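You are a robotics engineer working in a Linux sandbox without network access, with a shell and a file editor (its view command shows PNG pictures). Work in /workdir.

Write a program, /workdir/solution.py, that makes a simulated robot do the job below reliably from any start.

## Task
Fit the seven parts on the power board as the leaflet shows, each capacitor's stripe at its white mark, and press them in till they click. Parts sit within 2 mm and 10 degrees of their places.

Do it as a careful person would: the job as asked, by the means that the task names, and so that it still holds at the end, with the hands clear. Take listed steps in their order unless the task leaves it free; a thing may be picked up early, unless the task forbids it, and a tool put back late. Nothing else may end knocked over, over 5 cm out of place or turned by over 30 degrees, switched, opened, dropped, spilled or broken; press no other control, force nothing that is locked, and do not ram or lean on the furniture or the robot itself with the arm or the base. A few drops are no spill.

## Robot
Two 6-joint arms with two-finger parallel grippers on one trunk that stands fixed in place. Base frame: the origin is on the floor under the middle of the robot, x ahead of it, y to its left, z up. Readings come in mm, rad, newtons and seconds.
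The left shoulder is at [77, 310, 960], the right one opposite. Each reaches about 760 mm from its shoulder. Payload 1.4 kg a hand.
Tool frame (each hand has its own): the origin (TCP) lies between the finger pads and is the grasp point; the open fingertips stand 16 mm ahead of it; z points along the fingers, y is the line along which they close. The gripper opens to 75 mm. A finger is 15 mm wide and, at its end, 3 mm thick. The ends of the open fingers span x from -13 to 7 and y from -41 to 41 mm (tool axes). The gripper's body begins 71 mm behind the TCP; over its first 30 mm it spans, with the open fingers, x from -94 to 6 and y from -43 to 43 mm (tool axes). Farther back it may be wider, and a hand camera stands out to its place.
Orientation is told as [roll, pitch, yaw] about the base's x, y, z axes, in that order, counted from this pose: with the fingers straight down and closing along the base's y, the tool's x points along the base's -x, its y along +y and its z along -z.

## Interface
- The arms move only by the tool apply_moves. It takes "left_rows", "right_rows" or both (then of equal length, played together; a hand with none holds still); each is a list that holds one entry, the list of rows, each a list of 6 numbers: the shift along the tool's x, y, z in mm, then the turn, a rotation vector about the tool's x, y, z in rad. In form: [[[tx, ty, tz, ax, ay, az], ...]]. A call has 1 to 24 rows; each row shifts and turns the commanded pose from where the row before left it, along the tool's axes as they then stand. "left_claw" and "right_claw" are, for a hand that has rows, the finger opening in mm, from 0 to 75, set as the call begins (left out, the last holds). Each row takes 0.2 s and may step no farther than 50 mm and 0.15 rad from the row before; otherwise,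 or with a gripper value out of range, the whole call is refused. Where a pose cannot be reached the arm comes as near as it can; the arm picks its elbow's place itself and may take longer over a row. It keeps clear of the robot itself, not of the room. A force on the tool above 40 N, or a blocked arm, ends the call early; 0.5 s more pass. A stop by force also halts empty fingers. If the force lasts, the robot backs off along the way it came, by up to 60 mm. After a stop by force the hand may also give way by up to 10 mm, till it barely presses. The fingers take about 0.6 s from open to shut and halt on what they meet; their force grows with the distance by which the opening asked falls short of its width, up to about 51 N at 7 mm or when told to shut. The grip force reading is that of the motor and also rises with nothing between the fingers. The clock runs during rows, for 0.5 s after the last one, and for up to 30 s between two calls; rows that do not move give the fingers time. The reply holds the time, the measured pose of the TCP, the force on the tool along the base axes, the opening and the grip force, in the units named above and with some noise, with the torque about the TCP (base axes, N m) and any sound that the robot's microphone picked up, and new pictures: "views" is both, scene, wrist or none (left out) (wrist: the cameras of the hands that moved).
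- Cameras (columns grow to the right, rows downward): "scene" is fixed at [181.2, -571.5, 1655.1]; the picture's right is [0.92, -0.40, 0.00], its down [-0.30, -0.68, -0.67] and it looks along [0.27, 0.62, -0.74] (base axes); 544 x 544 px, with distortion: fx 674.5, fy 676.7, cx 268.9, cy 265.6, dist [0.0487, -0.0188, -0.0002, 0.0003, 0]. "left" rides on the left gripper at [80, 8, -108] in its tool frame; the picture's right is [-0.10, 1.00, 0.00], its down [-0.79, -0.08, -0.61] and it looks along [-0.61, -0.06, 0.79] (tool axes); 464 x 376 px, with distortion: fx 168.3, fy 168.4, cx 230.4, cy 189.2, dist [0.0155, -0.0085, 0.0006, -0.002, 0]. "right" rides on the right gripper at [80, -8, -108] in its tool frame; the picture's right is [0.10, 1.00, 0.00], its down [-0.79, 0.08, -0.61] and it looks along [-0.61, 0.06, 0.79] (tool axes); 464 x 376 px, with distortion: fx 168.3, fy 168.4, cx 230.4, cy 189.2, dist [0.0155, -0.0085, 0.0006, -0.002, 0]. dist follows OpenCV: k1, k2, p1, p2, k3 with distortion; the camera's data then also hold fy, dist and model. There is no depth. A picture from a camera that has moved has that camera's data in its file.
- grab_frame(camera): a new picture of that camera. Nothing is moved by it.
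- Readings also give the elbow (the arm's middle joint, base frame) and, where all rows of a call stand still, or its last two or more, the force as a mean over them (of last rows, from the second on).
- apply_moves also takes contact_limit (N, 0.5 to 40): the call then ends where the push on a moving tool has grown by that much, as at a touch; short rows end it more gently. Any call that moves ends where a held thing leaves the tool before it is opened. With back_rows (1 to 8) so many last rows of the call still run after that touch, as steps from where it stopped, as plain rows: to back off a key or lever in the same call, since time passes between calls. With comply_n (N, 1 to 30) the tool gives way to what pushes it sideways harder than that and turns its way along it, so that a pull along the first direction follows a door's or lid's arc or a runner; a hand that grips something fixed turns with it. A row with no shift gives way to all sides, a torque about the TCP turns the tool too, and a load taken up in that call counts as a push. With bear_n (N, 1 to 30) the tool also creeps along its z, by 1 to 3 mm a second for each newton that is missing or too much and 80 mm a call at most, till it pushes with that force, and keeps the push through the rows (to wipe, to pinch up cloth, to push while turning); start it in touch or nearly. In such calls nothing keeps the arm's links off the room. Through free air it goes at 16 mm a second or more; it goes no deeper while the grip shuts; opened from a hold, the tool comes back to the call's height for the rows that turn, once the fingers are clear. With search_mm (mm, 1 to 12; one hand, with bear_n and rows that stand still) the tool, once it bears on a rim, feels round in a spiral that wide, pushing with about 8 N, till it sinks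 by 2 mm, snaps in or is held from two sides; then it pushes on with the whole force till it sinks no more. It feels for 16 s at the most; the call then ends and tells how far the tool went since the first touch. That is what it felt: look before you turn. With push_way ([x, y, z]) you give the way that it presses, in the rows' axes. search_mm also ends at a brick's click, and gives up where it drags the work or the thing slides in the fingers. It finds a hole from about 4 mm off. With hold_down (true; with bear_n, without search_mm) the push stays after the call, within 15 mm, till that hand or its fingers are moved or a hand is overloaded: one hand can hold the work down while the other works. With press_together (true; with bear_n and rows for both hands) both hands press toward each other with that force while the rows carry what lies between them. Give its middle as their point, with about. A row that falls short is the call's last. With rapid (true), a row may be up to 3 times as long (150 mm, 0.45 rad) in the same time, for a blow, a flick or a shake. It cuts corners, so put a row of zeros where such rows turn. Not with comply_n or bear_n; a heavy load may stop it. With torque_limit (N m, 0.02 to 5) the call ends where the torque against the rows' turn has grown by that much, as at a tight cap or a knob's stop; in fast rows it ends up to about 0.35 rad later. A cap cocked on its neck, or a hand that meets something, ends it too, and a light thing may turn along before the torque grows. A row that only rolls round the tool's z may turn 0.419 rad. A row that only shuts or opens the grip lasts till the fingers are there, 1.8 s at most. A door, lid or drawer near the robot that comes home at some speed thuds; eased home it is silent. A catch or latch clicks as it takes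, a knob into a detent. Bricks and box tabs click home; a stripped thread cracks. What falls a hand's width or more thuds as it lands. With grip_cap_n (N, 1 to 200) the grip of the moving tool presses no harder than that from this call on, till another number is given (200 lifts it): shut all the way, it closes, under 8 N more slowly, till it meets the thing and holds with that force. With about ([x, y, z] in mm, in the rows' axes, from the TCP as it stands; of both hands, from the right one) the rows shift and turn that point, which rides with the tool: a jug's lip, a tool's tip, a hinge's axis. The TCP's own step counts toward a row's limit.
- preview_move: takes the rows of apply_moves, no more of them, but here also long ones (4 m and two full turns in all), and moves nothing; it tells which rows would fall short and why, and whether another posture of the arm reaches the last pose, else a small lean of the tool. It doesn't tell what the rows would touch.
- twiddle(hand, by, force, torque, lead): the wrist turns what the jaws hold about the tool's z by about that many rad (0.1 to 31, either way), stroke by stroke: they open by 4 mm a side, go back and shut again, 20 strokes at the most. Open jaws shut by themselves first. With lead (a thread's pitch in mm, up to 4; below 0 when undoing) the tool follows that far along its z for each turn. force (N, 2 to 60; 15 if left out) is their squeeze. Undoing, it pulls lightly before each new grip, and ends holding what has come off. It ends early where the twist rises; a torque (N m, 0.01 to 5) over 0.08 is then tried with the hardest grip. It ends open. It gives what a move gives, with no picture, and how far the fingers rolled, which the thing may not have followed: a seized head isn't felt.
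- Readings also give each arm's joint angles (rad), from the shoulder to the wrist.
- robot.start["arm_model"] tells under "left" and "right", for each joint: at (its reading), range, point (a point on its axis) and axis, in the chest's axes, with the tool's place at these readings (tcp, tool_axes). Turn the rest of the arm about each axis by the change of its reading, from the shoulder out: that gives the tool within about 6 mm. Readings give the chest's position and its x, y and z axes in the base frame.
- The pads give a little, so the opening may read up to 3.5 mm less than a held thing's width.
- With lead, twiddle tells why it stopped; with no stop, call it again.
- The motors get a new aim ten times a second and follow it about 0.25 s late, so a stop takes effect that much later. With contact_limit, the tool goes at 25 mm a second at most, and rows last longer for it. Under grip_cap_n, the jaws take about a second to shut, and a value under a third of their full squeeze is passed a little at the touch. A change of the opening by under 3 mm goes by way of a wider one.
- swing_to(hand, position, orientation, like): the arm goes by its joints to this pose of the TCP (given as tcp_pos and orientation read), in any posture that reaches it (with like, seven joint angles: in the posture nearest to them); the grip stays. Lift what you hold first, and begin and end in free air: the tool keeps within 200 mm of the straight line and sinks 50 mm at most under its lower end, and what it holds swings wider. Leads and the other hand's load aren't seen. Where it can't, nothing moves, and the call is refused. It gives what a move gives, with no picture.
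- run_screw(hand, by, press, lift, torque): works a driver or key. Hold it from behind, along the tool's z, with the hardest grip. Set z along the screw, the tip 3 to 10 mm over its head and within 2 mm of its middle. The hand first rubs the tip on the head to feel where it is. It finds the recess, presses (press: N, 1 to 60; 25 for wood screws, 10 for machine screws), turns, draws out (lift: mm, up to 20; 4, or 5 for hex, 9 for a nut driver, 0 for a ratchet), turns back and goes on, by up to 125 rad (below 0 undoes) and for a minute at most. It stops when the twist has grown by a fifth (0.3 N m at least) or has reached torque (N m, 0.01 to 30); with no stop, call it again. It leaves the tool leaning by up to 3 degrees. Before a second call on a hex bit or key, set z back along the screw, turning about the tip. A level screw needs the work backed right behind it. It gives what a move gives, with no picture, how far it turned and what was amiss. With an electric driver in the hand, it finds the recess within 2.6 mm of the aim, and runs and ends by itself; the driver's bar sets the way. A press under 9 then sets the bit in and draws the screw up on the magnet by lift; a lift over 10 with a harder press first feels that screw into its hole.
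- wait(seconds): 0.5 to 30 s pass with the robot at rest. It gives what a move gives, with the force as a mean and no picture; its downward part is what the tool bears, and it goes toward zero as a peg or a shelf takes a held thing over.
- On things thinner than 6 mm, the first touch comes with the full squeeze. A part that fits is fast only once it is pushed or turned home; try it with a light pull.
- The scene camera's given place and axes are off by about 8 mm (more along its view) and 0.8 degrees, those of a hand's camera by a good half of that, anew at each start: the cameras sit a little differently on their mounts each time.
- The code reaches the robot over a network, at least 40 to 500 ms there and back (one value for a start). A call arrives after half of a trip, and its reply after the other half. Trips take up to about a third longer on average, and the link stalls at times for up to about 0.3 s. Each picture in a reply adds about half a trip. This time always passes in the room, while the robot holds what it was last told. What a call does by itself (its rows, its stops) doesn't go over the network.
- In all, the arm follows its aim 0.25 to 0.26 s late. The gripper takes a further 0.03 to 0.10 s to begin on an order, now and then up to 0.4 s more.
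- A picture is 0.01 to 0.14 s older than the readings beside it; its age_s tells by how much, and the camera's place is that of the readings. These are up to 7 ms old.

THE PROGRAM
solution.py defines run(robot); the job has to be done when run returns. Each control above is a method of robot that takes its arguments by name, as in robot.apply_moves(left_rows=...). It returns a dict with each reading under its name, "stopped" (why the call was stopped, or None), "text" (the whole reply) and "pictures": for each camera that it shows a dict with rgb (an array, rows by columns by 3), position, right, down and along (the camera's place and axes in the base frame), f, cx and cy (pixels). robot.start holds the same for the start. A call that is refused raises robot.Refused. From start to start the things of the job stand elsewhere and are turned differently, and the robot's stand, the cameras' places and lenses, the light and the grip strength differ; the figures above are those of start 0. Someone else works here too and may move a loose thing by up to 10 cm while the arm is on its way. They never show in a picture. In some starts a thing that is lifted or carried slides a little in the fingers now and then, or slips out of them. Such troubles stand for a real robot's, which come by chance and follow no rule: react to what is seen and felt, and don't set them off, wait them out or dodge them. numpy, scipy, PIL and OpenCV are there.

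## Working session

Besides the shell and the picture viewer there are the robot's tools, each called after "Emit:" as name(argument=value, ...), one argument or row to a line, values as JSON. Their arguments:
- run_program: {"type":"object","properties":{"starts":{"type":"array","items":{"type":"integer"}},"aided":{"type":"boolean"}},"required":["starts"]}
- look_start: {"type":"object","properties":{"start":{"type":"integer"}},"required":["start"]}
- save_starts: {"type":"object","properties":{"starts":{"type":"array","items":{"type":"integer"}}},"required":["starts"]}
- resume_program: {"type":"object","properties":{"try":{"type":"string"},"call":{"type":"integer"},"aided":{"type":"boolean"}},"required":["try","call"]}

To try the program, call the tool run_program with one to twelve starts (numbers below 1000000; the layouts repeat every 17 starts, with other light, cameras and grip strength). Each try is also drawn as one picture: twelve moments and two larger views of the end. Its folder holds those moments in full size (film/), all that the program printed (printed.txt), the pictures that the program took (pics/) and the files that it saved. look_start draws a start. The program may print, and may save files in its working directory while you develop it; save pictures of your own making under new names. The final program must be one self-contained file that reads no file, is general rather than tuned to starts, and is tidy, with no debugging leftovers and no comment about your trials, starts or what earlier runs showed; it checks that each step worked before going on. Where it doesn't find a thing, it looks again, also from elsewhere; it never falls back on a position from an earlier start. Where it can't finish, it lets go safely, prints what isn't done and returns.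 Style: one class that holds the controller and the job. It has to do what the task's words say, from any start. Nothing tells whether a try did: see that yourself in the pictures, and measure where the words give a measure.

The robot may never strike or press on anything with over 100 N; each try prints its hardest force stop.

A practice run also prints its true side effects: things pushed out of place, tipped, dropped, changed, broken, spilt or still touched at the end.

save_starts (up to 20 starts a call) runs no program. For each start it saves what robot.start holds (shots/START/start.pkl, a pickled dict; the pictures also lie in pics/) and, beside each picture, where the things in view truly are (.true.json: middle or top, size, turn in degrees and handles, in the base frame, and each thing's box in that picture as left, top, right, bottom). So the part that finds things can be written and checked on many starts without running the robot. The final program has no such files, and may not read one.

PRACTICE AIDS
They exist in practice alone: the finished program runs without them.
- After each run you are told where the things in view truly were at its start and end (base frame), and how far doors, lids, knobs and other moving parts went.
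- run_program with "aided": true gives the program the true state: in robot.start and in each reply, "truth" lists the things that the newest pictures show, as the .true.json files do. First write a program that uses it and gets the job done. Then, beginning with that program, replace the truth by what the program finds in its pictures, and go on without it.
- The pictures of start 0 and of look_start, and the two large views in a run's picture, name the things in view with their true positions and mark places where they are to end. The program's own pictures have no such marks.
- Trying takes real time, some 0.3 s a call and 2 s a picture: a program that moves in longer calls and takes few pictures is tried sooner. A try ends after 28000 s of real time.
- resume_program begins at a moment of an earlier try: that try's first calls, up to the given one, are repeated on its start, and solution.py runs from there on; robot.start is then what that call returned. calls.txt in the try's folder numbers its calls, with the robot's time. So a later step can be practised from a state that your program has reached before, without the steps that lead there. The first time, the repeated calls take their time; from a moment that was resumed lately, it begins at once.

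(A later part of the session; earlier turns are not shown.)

View /workdir/pics/m0.png

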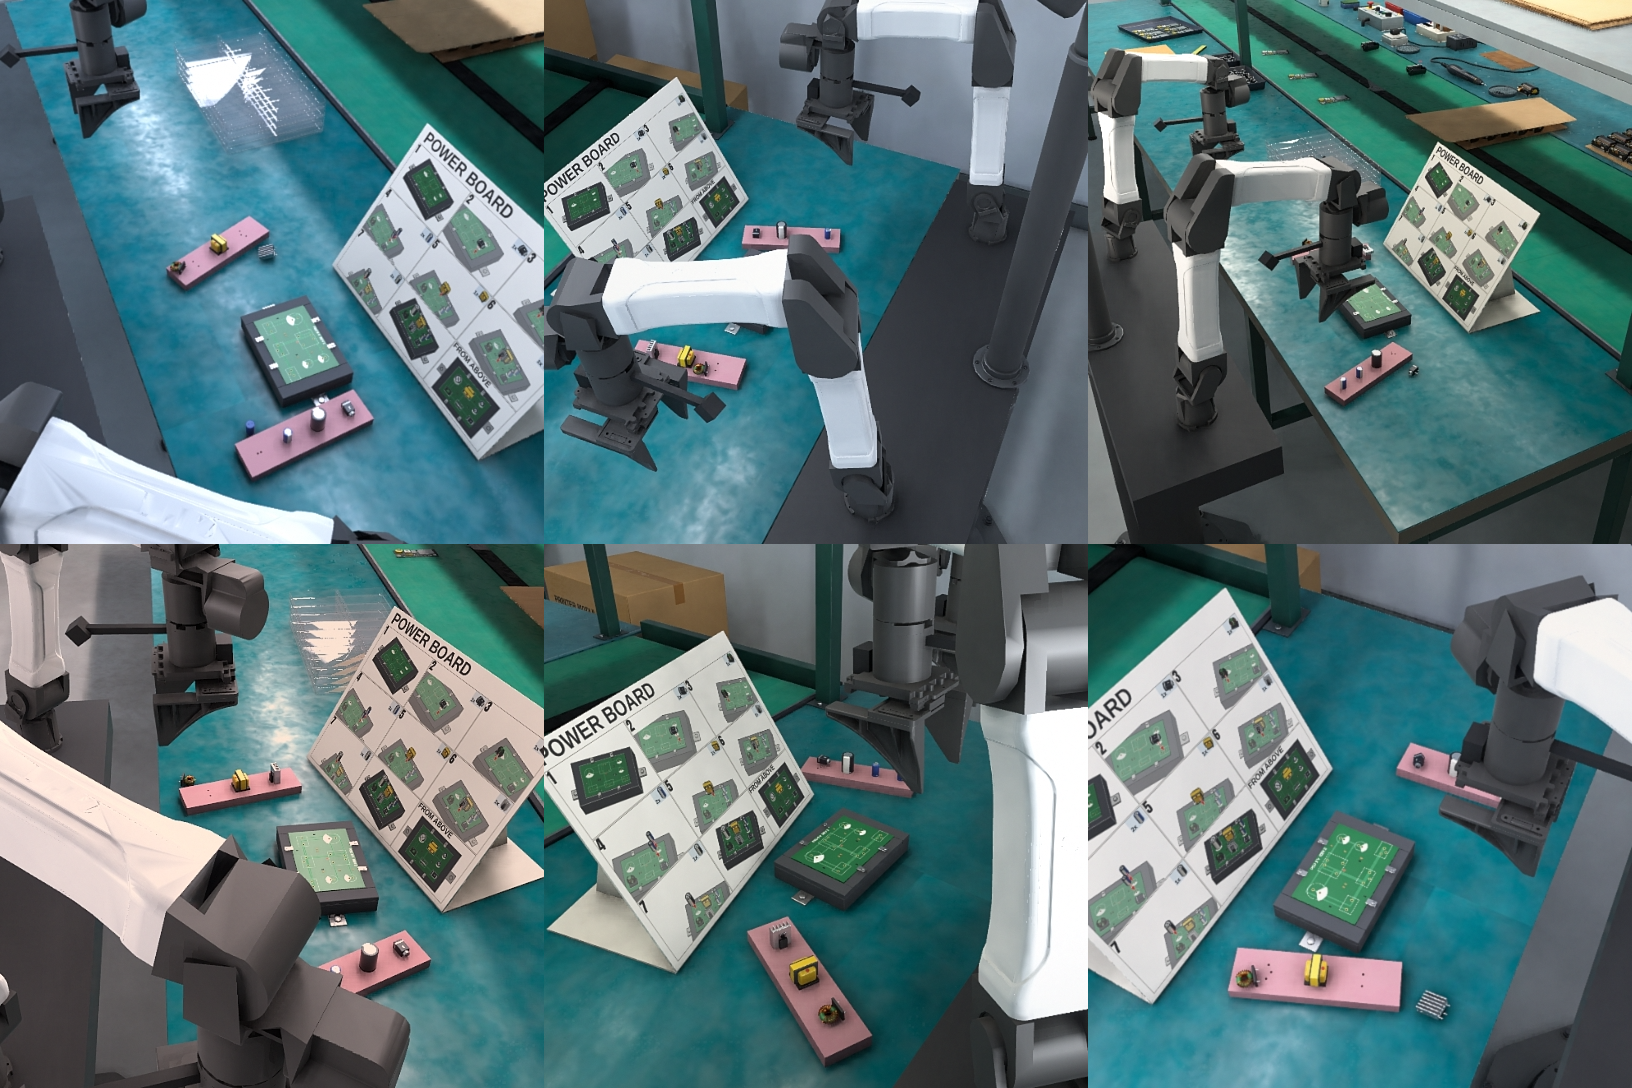

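View /workdir/pics/m1.png

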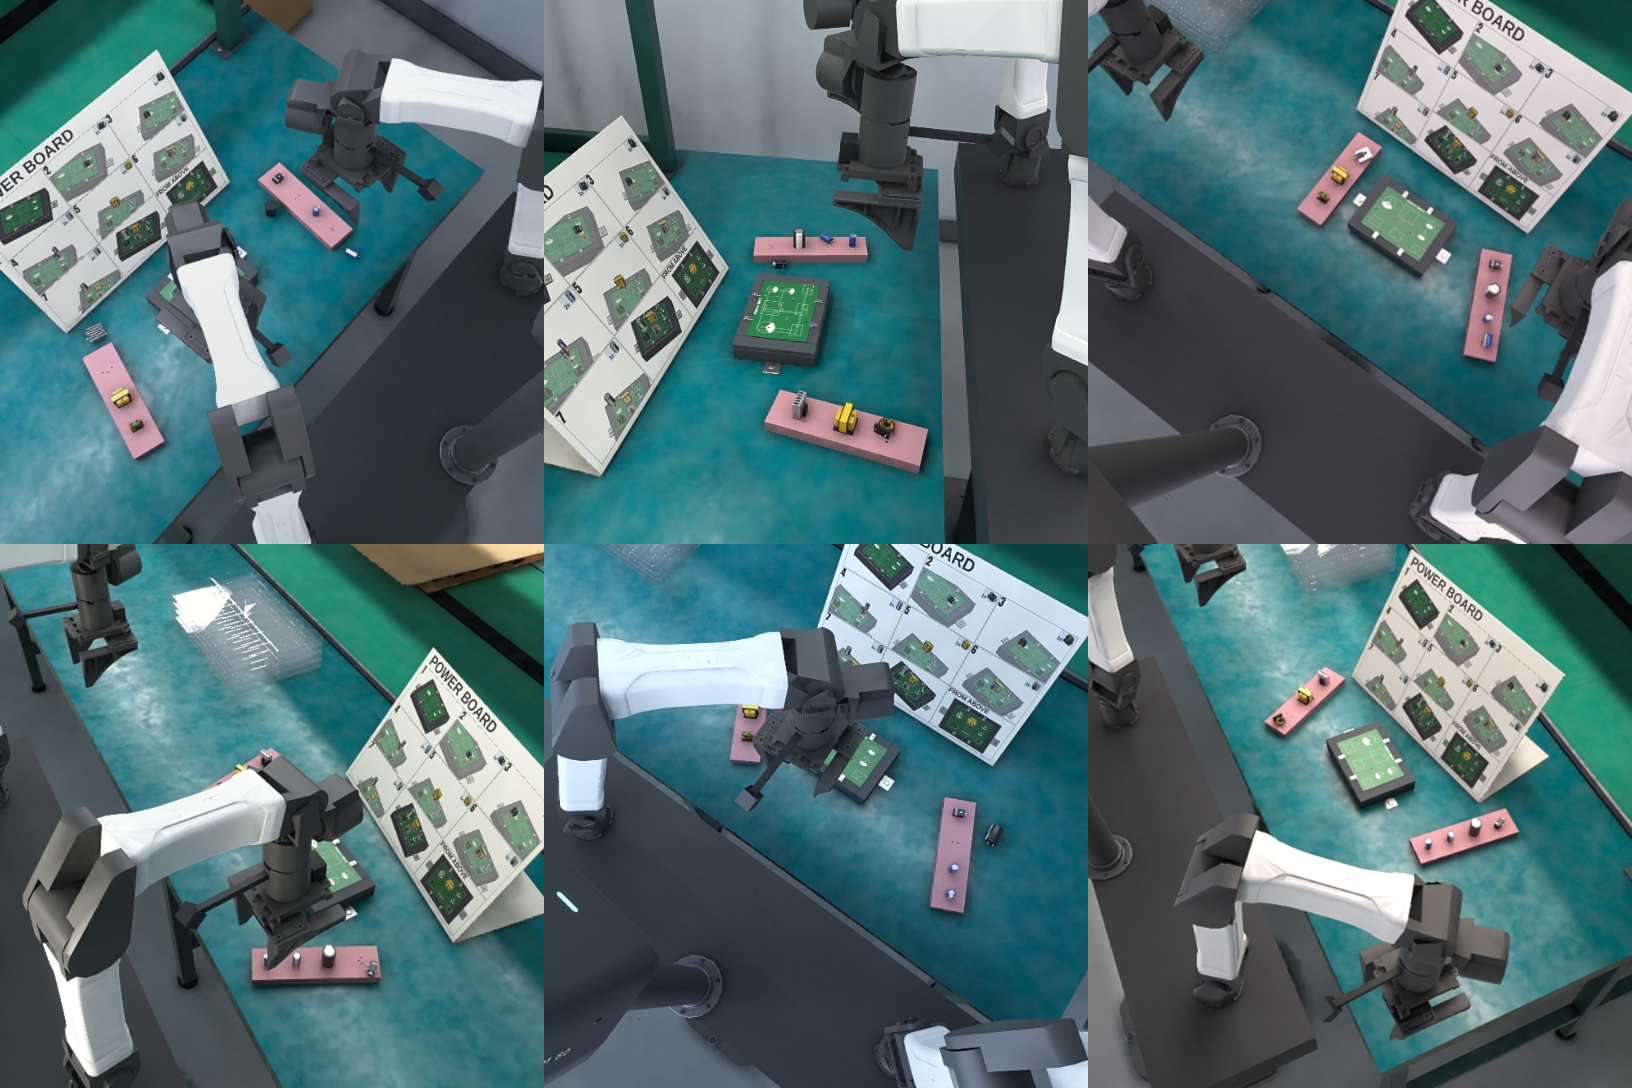

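View /workdir/pics/m2.png

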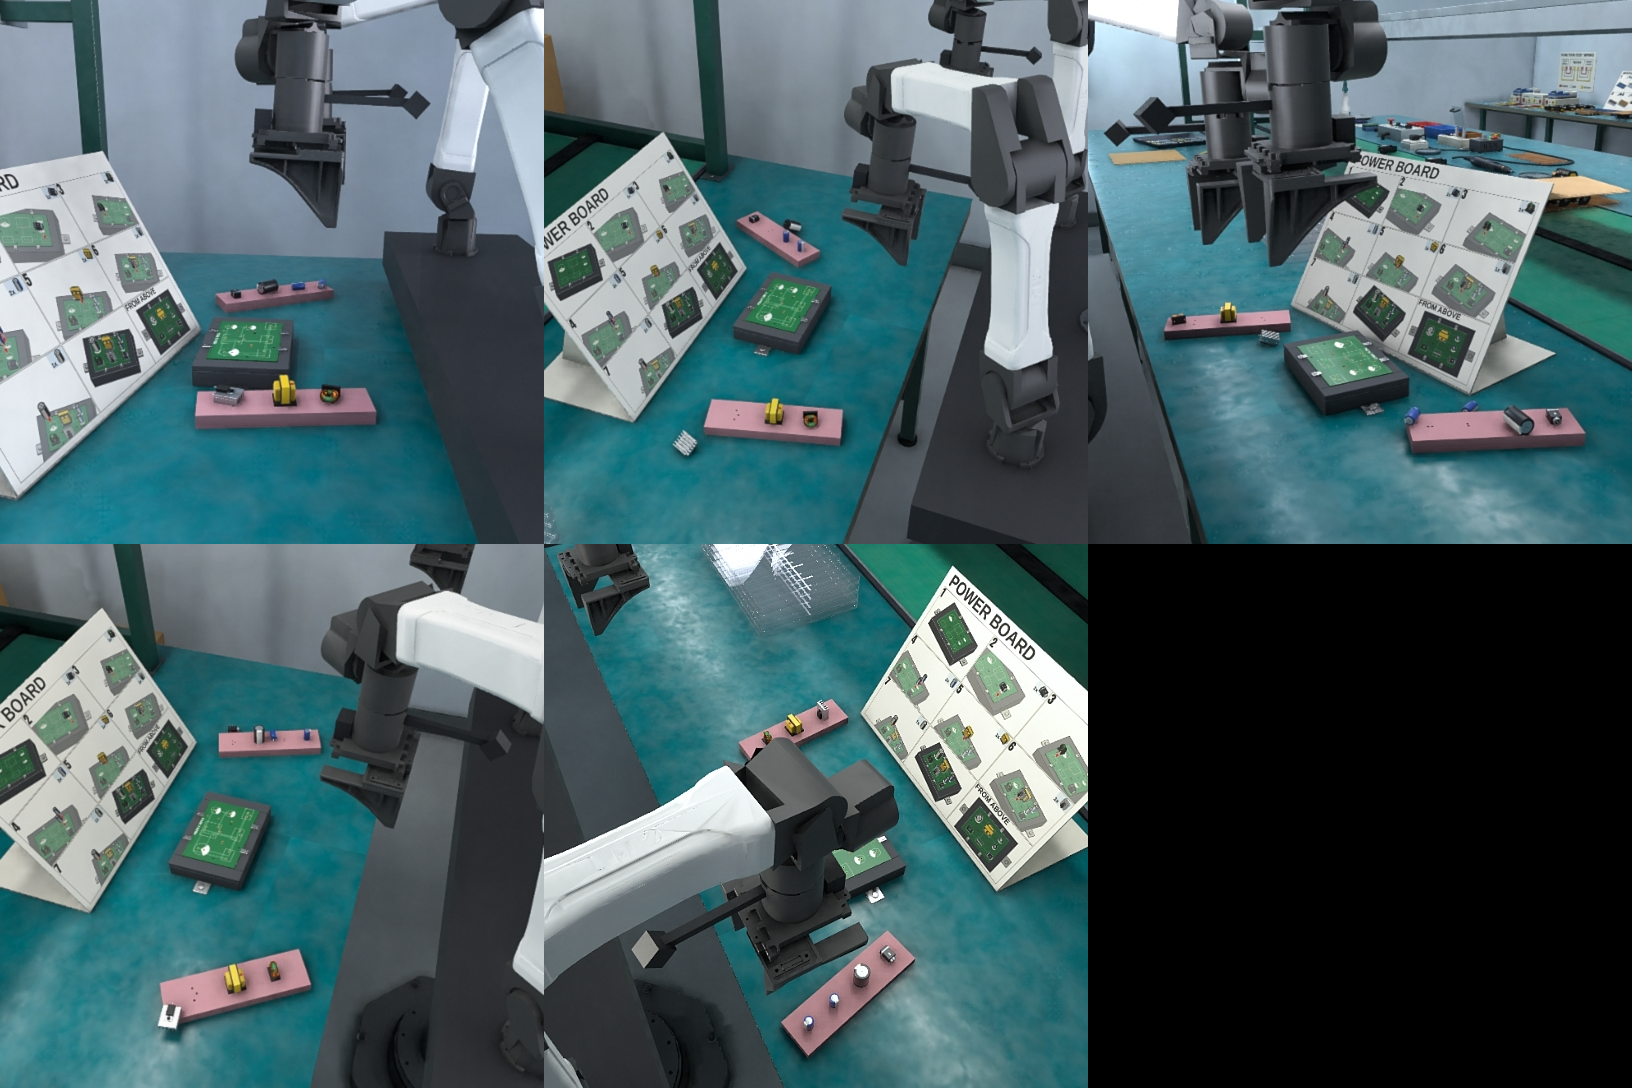

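```bash
cd /workdir; python3 - <<'E'
import json
for i in range(17):
    print('---',i)
    seen={}
    for c in ('scene','left','right'):
        for t in json.load(open(f'shots/{i}/pics/000_{c}.true.json'))['things']:
            seen[(t['name'],tuple(t['centre']))]=t
    for k in sorted(seen):
        t=seen[k]; print('  ',t['name'],t['centre'],t['size'],t['yaw'],t['tilt'],t['foot_top_z'],{a:b for a,b in t.items() if a not in('name','centre','size','yaw','tilt','foot_top_z','box')} or '')
E
```

```text
--- 0
   barrel jack [505.0, -135.0, 779.0] [22.0, 13.0, 16.0] -86.0 0 [771.0, 787.0] 
   heat sink [528.0, 220.0, 768.0] [24.0, 15.0, 32.0] -111.0 108 [756.0, 780.0] 
   large capacitor [452.0, -138.0, 790.0] [22.0, 22.0, 36.0] -176.0 0 [771.0, 808.0] 
   left parts block [446.0, 256.0, 768.0] [56.0, 200.0, 16.0] -70.0 0 [760.0, 776.0] 
   right parts block [432.0, -140.0, 768.0] [56.0, 200.0, 16.0] -86.0 0 [760.0, 776.0] 
   ring choke [361.0, 237.0, 782.0] [22.0, 14.0, 29.0] 45.0 95 [774.0, 791.0] 
   small capacitor [361.0, -101.0, 773.0] [13.0, 13.0, 26.0] -94.0 180 [760.0, 786.0] 
   small capacitor [402.0, -142.0, 785.0] [13.0, 13.0, 26.0] 4.0 0 [771.0, 798.0] 
   transformer [446.0, 256.0, 786.0] [30.0, 26.0, 30.0] -70.0 0 [771.0, 801.0] 
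--- 1
   barrel jack [504.0, -186.0, 779.0] [22.0, 13.0, 16.0] -68.0 0 [771.0, 787.0] 
   heat sink [517.0, 168.0, 788.0] [24.0, 15.0, 32.0] -78.0 0 [771.0, 804.0] 
   large capacitor [454.0, -205.0, 790.0] [22.0, 22.0, 36.0] -158.0 0 [771.0, 808.0] 
   left parts block [459.0, 156.0, 768.0] [56.0, 200.0, 16.0] -78.0 0 [760.0, 776.0] 
   power board leaflet [685.0, -85.0, 893.0] [420.0, 193.0, 265.0] -92.0 0 [760.0, 1025.0] 
   right parts block [436.0, -213.0, 768.0] [56.0, 200.0, 16.0] -68.0 0 [760.0, 776.0] 
   ring choke [425.0, 163.0, 782.0] [22.0, 14.0, 29.0] -66.0 95 [774.0, 791.0] 
   small capacitor [366.0, -240.0, 785.0] [13.0, 13.0, 26.0] -68.0 0 [771.0, 798.0] 
   small capacitor [391.0, -148.0, 767.0] [13.0, 13.0, 26.0] -1.0 90 [760.0, 774.0] 
   transformer [459.0, 156.0, 786.0] [30.0, 26.0, 30.0] -78.0 0 [771.0, 801.0] 
--- 2
   barrel jack [510.0, -281.0, 767.0] [22.0, 13.0, 16.0] -157.0 90 [760.0, 773.0] 
   heat sink [633.0, 166.0, 783.0] [24.0, 15.0, 32.0] -173.0 90 [776.0, 791.0] 
   large capacitor [445.0, -239.0, 790.0] [22.0, 22.0, 36.0] -162.0 0 [771.0, 808.0] 
   left parts block [554.0, 210.0, 768.0] [56.0, 200.0, 16.0] -110.0 0 [760.0, 776.0] 
   right parts block [426.0, -245.0, 768.0] [56.0, 200.0, 16.0] -72.0 0 [760.0, 776.0] 
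   ring choke [523.0, 292.0, 766.0] [22.0, 14.0, 29.0] 35.0 95 [758.0, 775.0] 
   small capacitor [355.0, -268.0, 785.0] [13.0, 13.0, 26.0] -72.0 0 [771.0, 798.0] 
   small capacitor [398.0, -254.0, 785.0] [13.0, 13.0, 26.0] 18.0 0 [771.0, 798.0] 
   transformer [554.0, 210.0, 786.0] [30.0, 26.0, 30.0] -110.0 0 [771.0, 801.0] 
--- 3
   barrel jack [548.0, -123.0, 779.0] [22.0, 13.0, 16.0] -70.0 0 [771.0, 787.0] 
   heat sink [436.0, 271.0, 788.0] [24.0, 15.0, 32.0] -79.0 0 [771.0, 804.0] 
   large capacitor [498.0, -141.0, 790.0] [22.0, 22.0, 36.0] -160.0 0 [771.0, 808.0] 
   left parts block [377.0, 259.0, 768.0] [56.0, 200.0, 16.0] -79.0 0 [760.0, 776.0] 
   power board leaflet [660.0, 178.0, 893.0] [420.0, 193.0, 265.0] -73.0 0 [760.0, 1025.0] 
   right parts block [479.0, -148.0, 768.0] [56.0, 200.0, 16.0] -70.0 0 [760.0, 776.0] 
   ring choke [289.0, 302.0, 766.0] [22.0, 14.0, 29.0] 76.0 95 [758.0, 775.0] 
   small capacitor [409.0, -174.0, 785.0] [13.0, 13.0, 26.0] -70.0 0 [771.0, 798.0] 
   small capacitor [451.0, -158.0, 785.0] [13.0, 13.0, 26.0] 20.0 0 [771.0, 798.0] 
   transformer [377.0, 259.0, 786.0] [30.0, 26.0, 30.0] -79.0 0 [771.0, 801.0] 
--- 4
   barrel jack [606.0, -194.0, 784.0] [22.0, 13.0, 16.0] -172.0 0 [776.0, 792.0] 
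   heat sink [389.0, 191.0, 788.0] [24.0, 15.0, 32.0] -115.0 0 [771.0, 804.0] 
   large capacitor [560.0, -201.0, 790.0] [22.0, 22.0, 36.0] -162.0 0 [771.0, 808.0] 
   left parts block [335.0, 216.0, 768.0] [56.0, 200.0, 16.0] -115.0 0 [760.0, 776.0] 
   power board leaflet [613.0, 110.0, 893.0] [420.0, 193.0, 265.0] -76.0 0 [760.0, 1025.0] 
   right parts block [541.0, -208.0, 768.0] [56.0, 200.0, 16.0] -72.0 0 [760.0, 776.0] 
   ring choke [280.0, 240.0, 782.0] [22.0, 14.0, 29.0] -24.0 95 [774.0, 791.0] 
   small capacitor [470.0, -231.0, 785.0] [13.0, 13.0, 26.0] -72.0 0 [771.0, 798.0] 
   small capacitor [513.0, -217.0, 785.0] [13.0, 13.0, 26.0] 18.0 0 [771.0, 798.0] 
   transformer [335.0, 216.0, 786.0] [30.0, 26.0, 30.0] -115.0 0 [771.0, 801.0] 
--- 5
   barrel jack [475.0, -124.0, 783.0] [22.0, 13.0, 16.0] 107.0 35 [772.0, 793.0] 
   heat sink [310.0, 208.0, 768.0] [24.0, 15.0, 32.0] 85.0 108 [756.0, 780.0] 
   large capacitor [423.0, -136.0, 790.0] [22.0, 22.0, 36.0] -177.0 0 [771.0, 808.0] 
   left parts block [448.0, 240.0, 768.0] [56.0, 200.0, 16.0] -69.0 0 [760.0, 776.0] 
   power board leaflet [693.0, 138.0, 893.0] [420.0, 193.0, 265.0] -92.0 0 [760.0, 1025.0] 
   right parts block [404.0, -137.0, 768.0] [56.0, 200.0, 16.0] -87.0 0 [760.0, 776.0] 
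   ring choke [517.0, 281.0, 782.0] [22.0, 14.0, 29.0] -50.0 95 [774.0, 791.0] 
   small capacitor [332.0, -116.0, 783.0] [13.0, 13.0, 26.0] 80.0 90 [776.0, 789.0] 
   small capacitor [368.0, -147.0, 783.0] [13.0, 13.0, 26.0] 39.0 90 [773.0, 792.0] 
   transformer [448.0, 240.0, 786.0] [30.0, 26.0, 30.0] -69.0 0 [771.0, 801.0] 
--- 6
   barrel jack [525.0, -209.0, 779.0] [22.0, 13.0, 16.0] -95.0 0 [771.0, 787.0] 
   heat sink [563.0, 241.0, 768.0] [24.0, 15.0, 32.0] -13.0 108 [756.0, 780.0] 
   large capacitor [494.0, -151.0, 778.0] [22.0, 22.0, 36.0] -91.0 180 [760.0, 796.0] 
   left parts block [440.0, 290.0, 768.0] [56.0, 200.0, 16.0] -107.0 0 [760.0, 776.0] 
   power board leaflet [696.0, 62.0, 893.0] [420.0, 193.0, 265.0] -91.0 0 [760.0, 1025.0] 
   right parts block [452.0, -202.0, 768.0] [56.0, 200.0, 16.0] -95.0 0 [760.0, 776.0] 
   ring choke [387.0, 306.0, 786.0] [22.0, 14.0, 29.0] -107.0 0 [771.0, 800.0] 
   small capacitor [320.0, -187.0, 766.0] [13.0, 13.0, 26.0] -81.0 90 [757.0, 775.0] 
   small capacitor [422.0, -199.0, 785.0] [13.0, 13.0, 26.0] -5.0 0 [771.0, 798.0] 
   transformer [440.0, 290.0, 786.0] [30.0, 26.0, 30.0] -107.0 0 [771.0, 801.0] 
--- 7
   barrel jack [467.0, -93.0, 768.0] [22.0, 13.0, 16.0] 10.0 180 [760.0, 776.0] 
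   heat sink [373.0, 231.0, 788.0] [24.0, 15.0, 32.0] -100.0 0 [771.0, 804.0] 
   large capacitor [440.0, -138.0, 790.0] [22.0, 22.0, 36.0] -170.0 0 [771.0, 808.0] 
   left parts block [314.0, 241.0, 768.0] [56.0, 200.0, 16.0] -100.0 0 [760.0, 776.0] 
   power board leaflet [668.0, 130.0, 893.0] [420.0, 193.0, 265.0] -96.0 0 [760.0, 1025.0] 
   right parts block [420.0, -142.0, 768.0] [56.0, 200.0, 16.0] -80.0 0 [760.0, 776.0] 
   ring choke [264.0, 241.0, 782.0] [22.0, 14.0, 29.0] 153.0 95 [774.0, 791.0] 
   small capacitor [346.0, -154.0, 785.0] [13.0, 13.0, 26.0] -80.0 0 [771.0, 798.0] 
   small capacitor [391.0, -159.0, 782.0] [13.0, 13.0, 26.0] -125.0 90 [775.0, 790.0] 
   transformer [314.0, 241.0, 786.0] [30.0, 26.0, 30.0] -100.0 0 [771.0, 801.0] 
--- 8
   barrel jack [465.0, -184.0, 779.0] [22.0, 13.0, 16.0] -67.0 0 [771.0, 787.0] 
   heat sink [501.0, 143.0, 783.0] [24.0, 15.0, 32.0] -117.0 90 [776.0, 791.0] 
   large capacitor [416.0, -204.0, 790.0] [22.0, 22.0, 36.0] -157.0 0 [771.0, 808.0] 
   left parts block [441.0, 153.0, 768.0] [56.0, 200.0, 16.0] -90.0 0 [760.0, 776.0] 
   right parts block [398.0, -211.0, 768.0] [56.0, 200.0, 16.0] -67.0 0 [760.0, 776.0] 
   ring choke [386.0, 153.0, 786.0] [22.0, 14.0, 29.0] -90.0 0 [771.0, 800.0] 
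   small capacitor [341.0, -245.0, 782.0] [13.0, 13.0, 26.0] 113.0 90 [775.0, 790.0] 
   small capacitor [370.0, -223.0, 785.0] [13.0, 13.0, 26.0] 23.0 0 [771.0, 798.0] 
   transformer [441.0, 153.0, 786.0] [30.0, 26.0, 30.0] -90.0 0 [771.0, 801.0] 
--- 9
   barrel jack [496.0, -263.0, 783.0] [22.0, 13.0, 16.0] -138.0 90 [776.0, 789.0] 
   heat sink [569.0, 230.0, 788.0] [24.0, 15.0, 32.0] -75.0 0 [771.0, 804.0] 
   large capacitor [446.0, -219.0, 790.0] [22.0, 22.0, 36.0] 154.0 0 [771.0, 808.0] 
   left parts block [511.0, 214.0, 768.0] [56.0, 200.0, 16.0] -75.0 0 [760.0, 776.0] 
   right parts block [428.0, -210.0, 768.0] [56.0, 200.0, 16.0] -116.0 0 [760.0, 776.0] 
   ring choke [458.0, 200.0, 786.0] [22.0, 14.0, 29.0] -75.0 0 [771.0, 800.0] 
   small capacitor [360.0, -177.0, 785.0] [13.0, 13.0, 26.0] -116.0 0 [771.0, 798.0] 
   small capacitor [401.0, -197.0, 785.0] [13.0, 13.0, 26.0] -26.0 0 [771.0, 798.0] 
   transformer [511.0, 214.0, 786.0] [30.0, 26.0, 30.0] -75.0 0 [771.0, 801.0] 
--- 10
   barrel jack [451.0, -185.0, 779.0] [22.0, 13.0, 16.0] -65.0 0 [771.0, 787.0] 
   heat sink [421.0, 254.0, 783.0] [24.0, 15.0, 32.0] -177.0 90 [776.0, 791.0] 
   large capacitor [454.0, -258.0, 771.0] [22.0, 22.0, 36.0] 97.0 90 [758.0, 784.0] 
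   left parts block [394.0, 241.0, 768.0] [56.0, 200.0, 16.0] -60.0 0 [760.0, 776.0] 
   power board leaflet [667.0, 23.0, 893.0] [420.0, 193.0, 265.0] -90.0 0 [760.0, 1025.0] 
   right parts block [385.0, -216.0, 768.0] [56.0, 200.0, 16.0] -65.0 0 [760.0, 776.0] 
   ring choke [347.0, 213.0, 786.0] [22.0, 14.0, 29.0] -60.0 0 [771.0, 800.0] 
   small capacitor [317.0, -248.0, 785.0] [13.0, 13.0, 26.0] -65.0 0 [771.0, 798.0] 
   small capacitor [358.0, -229.0, 785.0] [13.0, 13.0, 26.0] 25.0 0 [771.0, 798.0] 
   transformer [394.0, 240.0, 786.0] [30.0, 26.0, 30.0] -61.0 0 [771.0, 801.0] 
--- 11
   barrel jack [642.0, -187.0, 783.0] [22.0, 13.0, 16.0] 24.0 90 [776.0, 789.0] 
   heat sink [480.0, 289.0, 788.0] [24.0, 15.0, 32.0] -63.0 0 [771.0, 804.0] 
   large capacitor [590.0, -179.0, 790.0] [22.0, 22.0, 36.0] 176.0 0 [771.0, 808.0] 
   left parts block [427.0, 262.0, 768.0] [56.0, 200.0, 16.0] -63.0 0 [760.0, 776.0] 
   ring choke [354.0, 227.0, 782.0] [22.0, 14.0, 29.0] -171.0 95 [774.0, 791.0] 
   small capacitor [496.0, -172.0, 785.0] [13.0, 13.0, 26.0] -94.0 0 [771.0, 798.0] 
   small capacitor [541.0, -175.0, 785.0] [13.0, 13.0, 26.0] -4.0 0 [771.0, 798.0] 
   transformer [427.0, 262.0, 786.0] [30.0, 26.0, 30.0] -63.0 0 [771.0, 801.0] 
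--- 12
   barrel jack [424.0, -266.0, 779.0] [22.0, 13.0, 16.0] -62.0 0 [771.0, 787.0] 
   heat sink [387.0, 94.0, 783.0] [24.0, 15.0, 32.0] 75.0 90 [776.0, 791.0] 
   large capacitor [370.0, -294.0, 787.0] [22.0, 22.0, 36.0] -45.0 90 [774.0, 800.0] 
   left parts block [322.0, 92.0, 768.0] [56.0, 200.0, 16.0] -82.0 0 [760.0, 776.0] 
   power board leaflet [600.0, 43.0, 893.0] [420.0, 193.0, 265.0] -103.0 0 [760.0, 1025.0] 
   right parts block [359.0, -300.0, 768.0] [56.0, 200.0, 16.0] -62.0 0 [760.0, 776.0] 
   ring choke [270.0, 83.0, 782.0] [22.0, 14.0, 29.0] -11.0 95 [774.0, 791.0] 
   small capacitor [278.0, -334.0, 782.0] [13.0, 13.0, 26.0] -9.0 90 [775.0, 790.0] 
   small capacitor [317.0, -314.0, 783.0] [13.0, 13.0, 26.0] -73.0 90 [774.0, 791.0] 
   transformer [322.0, 92.0, 786.0] [30.0, 26.0, 30.0] -82.0 0 [771.0, 801.0] 
--- 13
   barrel jack [651.0, -208.0, 779.0] [22.0, 13.0, 16.0] -118.0 0 [771.0, 787.0] 
   heat sink [501.0, 376.0, 769.0] [24.0, 15.0, 32.0] -113.0 90 [756.0, 782.0] 
   large capacitor [570.0, -215.0, 779.0] [22.0, 22.0, 36.0] 68.0 122 [759.0, 799.0] 
   left parts block [397.0, 293.0, 768.0] [56.0, 200.0, 16.0] -75.0 0 [760.0, 776.0] 
   ring choke [344.0, 281.0, 782.0] [22.0, 14.0, 29.0] 24.0 95 [774.0, 791.0] 
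   small capacitor [520.0, -138.0, 785.0] [13.0, 13.0, 26.0] -118.0 0 [771.0, 798.0] 
   small capacitor [560.0, -160.0, 785.0] [13.0, 13.0, 26.0] -28.0 0 [771.0, 798.0] 
   transformer [397.0, 293.0, 786.0] [30.0, 26.0, 30.0] -75.0 0 [771.0, 801.0] 
--- 14
   barrel jack [605.0, -231.0, 779.0] [22.0, 13.0, 16.0] -110.0 0 [771.0, 787.0] 
   heat sink [368.0, 157.0, 768.0] [24.0, 15.0, 32.0] 76.0 108 [756.0, 780.0] 
   large capacitor [557.0, -224.0, 787.0] [22.0, 22.0, 36.0] -1.0 90 [774.0, 800.0] 
   left parts block [324.0, 237.0, 768.0] [56.0, 200.0, 16.0] -106.0 0 [760.0, 776.0] 
   power board leaflet [597.0, 110.0, 893.0] [420.0, 193.0, 265.0] -74.0 0 [760.0, 1025.0] 
   right parts block [536.0, -207.0, 768.0] [56.0, 200.0, 16.0] -110.0 0 [760.0, 776.0] 
   ring choke [248.0, 264.0, 782.0] [22.0, 14.0, 29.0] -1.0 95 [774.0, 791.0] 
   small capacitor [454.0, -161.0, 782.0] [13.0, 13.0, 26.0] -48.0 90 [775.0, 790.0] 
   small capacitor [541.0, -152.0, 766.0] [13.0, 13.0, 26.0] -60.0 90 [759.0, 774.0] 
   transformer [324.0, 237.0, 786.0] [30.0, 26.0, 30.0] -106.0 0 [771.0, 801.0] 
--- 15
   barrel jack [614.0, -239.0, 768.0] [22.0, 13.0, 16.0] -159.0 180 [760.0, 776.0] 
   heat sink [486.0, 361.0, 783.0] [24.0, 15.0, 32.0] 9.0 90 [776.0, 791.0] 
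   large capacitor [548.0, -209.0, 790.0] [22.0, 22.0, 36.0] -159.0 0 [771.0, 808.0] 
   left parts block [421.0, 291.0, 768.0] [56.0, 200.0, 16.0] -58.0 0 [760.0, 776.0] 
   ring choke [375.0, 261.0, 786.0] [22.0, 14.0, 29.0] -58.0 0 [771.0, 800.0] 
   small capacitor [460.0, -243.0, 785.0] [13.0, 13.0, 26.0] -69.0 0 [771.0, 798.0] 
   small capacitor [523.0, -225.0, 782.0] [13.0, 13.0, 26.0] -154.0 90 [775.0, 790.0] 
   transformer [421.0, 291.0, 786.0] [30.0, 26.0, 30.0] -58.0 0 [771.0, 801.0] 
--- 16
   barrel jack [494.0, -244.0, 779.0] [22.0, 13.0, 16.0] -76.0 0 [771.0, 787.0] 
   heat sink [621.0, 211.0, 788.0] [24.0, 15.0, 32.0] -84.0 0 [771.0, 804.0] 
   large capacitor [443.0, -256.0, 790.0] [22.0, 22.0, 36.0] -166.0 0 [771.0, 808.0] 
   left parts block [562.0, 205.0, 768.0] [56.0, 200.0, 16.0] -84.0 0 [760.0, 776.0] 
   right parts block [423.0, -261.0, 768.0] [56.0, 200.0, 16.0] -76.0 0 [760.0, 776.0] 
   ring choke [507.0, 200.0, 786.0] [22.0, 14.0, 29.0] -84.0 0 [771.0, 800.0] 
   small capacitor [351.0, -279.0, 785.0] [13.0, 13.0, 26.0] -76.0 0 [771.0, 798.0] 
   small capacitor [394.0, -268.0, 785.0] [13.0, 13.0, 26.0] 14.0 0 [771.0, 798.0] 
   transformer [562.0, 205.0, 786.0] [30.0, 26.0, 30.0] -84.0 0 [771.0, 801.0] 
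```

Emit:
look_start(
  start=5,
)

```text
clock: 0.0
left_tcp_pos: [259.4, 83.0, 986.4]
left_orientation: [-0.014, 0.0, -0.003]
left_ft_force: [0.2, -0.2, 0.1]
left_moment: [0.0, 0.0, -0.01]
left_grip_width: 75.4
left_gripper_force: 0.1
left_joint angles: [0.724, 0.199, 0.0, 1.581, 1.354, 1.56, 0.721]
left_elbow: [114.7, 252.1, 1220.9]
right_tcp_pos: [260.5, -469.5, 988.5]
right_orientation: [-0.014, -0.002, -0.005]
right_ft_force: [0.2, 0.4, 0.0]
right_moment: [-0.01, -0.01, 0.0]
right_grip_width: 74.9
right_gripper_force: 0.0
right_joint angles: [-0.602, 0.087, 0.0, 1.7, 1.346, 1.581, -0.597]
right_elbow: [94.7, -326.3, 1221.4]
chest position: [-0.1, -0.1, 960.0]
chest axes: [[1.0, 0.0004, 0.0], [-0.0004, 1.0, 0.0], [0.0, 0.0, 1.0]]
pictures: runs/002_start5/pics/000_scene.png, runs/002_start5/pics/000_right.png, runs/002_start5/pics/000_left.png
```

```bash
cd /workdir; python3 - <<'E'
import pickle,json,cv2,numpy as np
for i in range(17):
    s=pickle.load(open(f'shots/{i}/start.pkl','rb'))
    for h in ('left','right'):
        p=s['pictures'][h]
        print(i,h,p['rgb'].shape,p['f'],p['cx'],p['cy'],p['dist'],s[h+'_orientation'],s[h+'_joint angles'], np.round(np.array(p['position'])-s[h+'_tcp_pos'],1))
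s=pickle.load(open(f'shots/4/start.pkl','rb'))
im=s['pictures']['scene']['rgb'][:,:,::-1]
cv2.imwrite('pics/a.png',cv2.resize(im[80:540,0:400],None,fx=3,fy=3,interpolation=cv2.INTER_CUBIC))
E
```

```text
0 left (376, 464, 3) 168.3 230.4 189.2 [ 0.0155 -0.0085  0.0006 -0.002   0.    ] [0.009, 0.002, 0.003] [-0.525, 0.101, 0.0, 1.705, 1.332, 1.58, -0.522] [-79.3   6.3 108.3]
0 right (376, 464, 3) 168.3 230.4 189.2 [ 0.0155 -0.0085  0.0006 -0.002   0.    ] [-0.014, 0.0, -0.005] [-0.635, 0.082, 0.0, 1.726, 1.325, 1.581, -0.63] [-78.8  -6.2 108.3]
1 left (376, 464, 3) 168.3 230.4 189.2 [ 0.0155 -0.0085  0.0006 -0.002   0.    ] [0.01, 0.005, 0.003] [-0.377, 0.117, 0.0, 1.574, 1.452, 1.583, -0.374] [-79.4   7.  108.7]
1 right (376, 464, 3) 168.3 230.4 189.2 [ 0.0155 -0.0085  0.0006 -0.002   0.    ] [0.007, -0.004, 0.0] [0.19, 0.119, 0.0, 1.534, 1.484, 1.564, 0.192] [-80.5  -7.8 107.6]
2 left (376, 464, 3) 168.3 230.4 189.2 [ 0.0155 -0.0085  0.0006 -0.002   0.    ] [0.011, 0.009, 0.002] [-0.367, 0.108, 0.0, 1.7, 1.337, 1.583, -0.365] [-78.5   7.4 109.2]
2 right (376, 464, 3) 168.3 230.4 189.2 [ 0.0155 -0.0085  0.0006 -0.002   0.    ] [0.009, -0.005, 0.0] [0.159, 0.065, 0.0, 1.735, 1.333, 1.564, 0.159] [-80.4  -7.4 107.4]
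3 left (376, 464, 3) 168.3 230.4 189.2 [ 0.0155 -0.0085  0.0006 -0.002   0.    ] [-0.013, 0.0, -0.004] [0.712, 0.183, 0.0, 1.466, 1.487, 1.562, 0.707] [-80.2   9.4 108.2]
3 right (376, 464, 3) 168.3 230.4 189.2 [ 0.0155 -0.0085  0.0006 -0.002   0.    ] [-0.014, 0.002, -0.001] [-0.627, 0.082, 0.0, 1.728, 1.326, 1.585, -0.625] [-80.4  -6.3 108.1]
4 left (376, 464, 3) 168.3 230.4 189.2 [ 0.0155 -0.0085  0.0006 -0.002   0.    ] [-0.012, 0.0, -0.005] [0.742, 0.251, 0.0, 1.384, 1.499, 1.56, 0.737] [-80.4  10.2 108.2]
4 right (376, 464, 3) 168.3 230.4 189.2 [ 0.0155 -0.0085  0.0006 -0.002   0.    ] [0.011, 0.0, 0.0] [0.279, 0.23, 0.0, 1.545, 1.363, 1.56, 0.278] [-81.   -8.8 107.9]
5 left (376, 464, 3) 168.3 230.4 189.2 [ 0.0155 -0.0085  0.0006 -0.002   0.    ] [-0.014, 0.0, -0.003] [0.724, 0.199, 0.0, 1.581, 1.354, 1.56, 0.721] [-80.    9.9 108.2]
5 right (376, 464, 3) 168.3 230.4 189.2 [ 0.0155 -0.0085  0.0006 -0.002   0.    ] [-0.014, -0.002, -0.005] [-0.602, 0.087, 0.0, 1.7, 1.346, 1.581, -0.597] [-81.2  -5.7 107.9]
6 left (376, 464, 3) 168.3 230.4 189.2 [ 0.0155 -0.0085  0.0006 -0.002   0.    ] [0.002, -0.007, -0.002] [0.536, 0.265, 0.0, 1.501, 1.372, 1.576, 0.534] [-80.9   7.9 108. ]
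6 right (376, 464, 3) 168.3 230.4 189.2 [ 0.0155 -0.0085  0.0006 -0.002   0.    ] [0.014, -0.005, -0.002] [0.468, 0.155, 0.0, 1.522, 1.454, 1.562, 0.468] [-81.2  -8.8 107.2]
7 left (376, 464, 3) 168.3 230.4 189.2 [ 0.0155 -0.0085  0.0006 -0.002   0.    ] [0.0, -0.005, -0.007] [0.73, 0.208, 0.0, 1.571, 1.358, 1.574, 0.723] [-80.3   8.8 107.9]
7 right (376, 464, 3) 168.3 230.4 189.2 [ 0.0155 -0.0085  0.0006 -0.002   0.    ] [0.005, 0.005, 0.007] [0.482, 0.18, 0.0, 1.478, 1.485, 1.564, 0.475] [-79.1  -7.9 108.3]
8 left (376, 464, 3) 168.3 230.4 189.2 [ 0.0155 -0.0085  0.0006 -0.002   0.    ] [0.012, 0.005, 0.007] [-0.386, 0.105, 0.0, 1.7, 1.335, 1.585, -0.379] [-78.9   6.3 109. ]
8 right (376, 464, 3) 168.3 230.4 189.2 [ 0.0155 -0.0085  0.0006 -0.002   0.    ] [0.009, -0.007, 0.0] [0.082, 0.171, 0.0, 1.616, 1.349, 1.564, 0.082] [-80.   -8.1 107.4]
9 left (376, 464, 3) 168.3 230.4 189.2 [ 0.0155 -0.0085  0.0006 -0.002   0.    ] [0.01, 0.009, 0.005] [-0.4, 0.103, 0.0, 1.705, 1.337, 1.583, -0.394] [-79.    6.1 108.9]
9 right (376, 464, 3) 168.3 230.4 189.2 [ 0.0155 -0.0085  0.0006 -0.002   0.    ] [0.007, -0.005, 0.002] [0.169, 0.079, 0.0, 1.721, 1.335, 1.564, 0.169] [-80.5  -9.4 107.5]
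10 left (376, 464, 3) 168.3 230.4 189.2 [ 0.0155 -0.0085  0.0006 -0.002   0.    ] [-0.003, -0.012, -0.004] [0.803, 0.361, 0.0, 1.367, 1.403, 1.576, 0.799] [-81.5   8.3 107.3]
10 right (376, 464, 3) 168.3 230.4 189.2 [ 0.0155 -0.0085  0.0006 -0.002   0.    ] [-0.016, 0.002, -0.003] [-0.73, 0.066, 0.0, 1.744, 1.323, 1.585, -0.726] [-80.4  -6.4 108.2]
11 left (376, 464, 3) 168.3 230.4 189.2 [ 0.0155 -0.0085  0.0006 -0.002   0.    ] [0.005, 0.002, 0.005] [-0.504, 0.103, 0.0, 1.7, 1.339, 1.576, -0.499] [-80.2   7.3 108.3]
11 right (376, 464, 3) 168.3 230.4 189.2 [ 0.0155 -0.0085  0.0006 -0.002   0.    ] [-0.007, 0.002, -0.004] [-0.656, 0.077, 0.0, 1.735, 1.326, 1.578, -0.653] [-80.8  -6.3 108. ]
12 left (376, 464, 3) 168.3 230.4 189.2 [ 0.0155 -0.0085  0.0006 -0.002   0.    ] [-0.003, -0.012, -0.005] [0.848, 0.456, 0.0, 1.232, 1.443, 1.578, 0.841] [-81.8   9.1 107.3]
12 right (376, 464, 3) 168.3 230.4 189.2 [ 0.0155 -0.0085  0.0006 -0.002   0.    ] [0.011, -0.004, 0.011] [-0.005, -0.136, 0.0, 1.93, 1.342, 1.56, -0.016] [-81.3  -9.9 107.7]
13 left (376, 464, 3) 168.3 230.4 189.2 [ 0.0155 -0.0085  0.0006 -0.002   0.    ] [0.002, -0.009, -0.004] [0.74, 0.236, 0.0, 1.534, 1.365, 1.578, 0.737] [-81.5   7.8 107.6]
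13 right (376, 464, 3) 168.3 230.4 189.2 [ 0.0155 -0.0085  0.0006 -0.002   0.    ] [-0.01, 0.0, -0.005] [-0.641, 0.08, 0.0, 1.73, 1.326, 1.58, -0.637] [-80.7  -6.1 108.2]
14 left (376, 464, 3) 168.3 230.4 189.2 [ 0.0155 -0.0085  0.0006 -0.002   0.    ] [0.0, -0.012, -0.004] [0.754, 0.262, 0.0, 1.503, 1.37, 1.578, 0.75] [-80.8   8.6 107.3]
14 right (376, 464, 3) 168.3 230.4 189.2 [ 0.0155 -0.0085  0.0006 -0.002   0.    ] [0.007, 0.001, 0.002] [0.417, 0.073, 0.0, 1.555, 1.511, 1.564, 0.415] [-79.2  -8.2 108.1]
15 left (376, 464, 3) 168.3 230.4 189.2 [ 0.0155 -0.0085  0.0006 -0.002   0.    ] [0.002, -0.009, -0.002] [0.731, 0.215, 0.0, 1.562, 1.36, 1.58, 0.73] [-81.3   7.3 107.4]
15 right (376, 464, 3) 168.3 230.4 189.2 [ 0.0155 -0.0085  0.0006 -0.002   0.    ] [-0.016, -0.002, -0.003] [-0.689, 0.059, 0.0, 1.663, 1.408, 1.581, -0.686] [-80.2  -6.9 107.8]
16 left (376, 464, 3) 168.3 230.4 189.2 [ 0.0155 -0.0085  0.0006 -0.002   0.    ] [0.016, 0.004, 0.002] [-0.356, 0.112, 0.0, 1.698, 1.328, 1.587, -0.356] [-79.3   5.6 108.7]
16 right (376, 464, 3) 168.3 230.4 189.2 [ 0.0155 -0.0085  0.0006 -0.002   0.    ] [0.01, -0.005, 0.002] [0.162, 0.079, 0.0, 1.592, 1.464, 1.562, 0.159] [-79.2  -9.8 107.6]
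```

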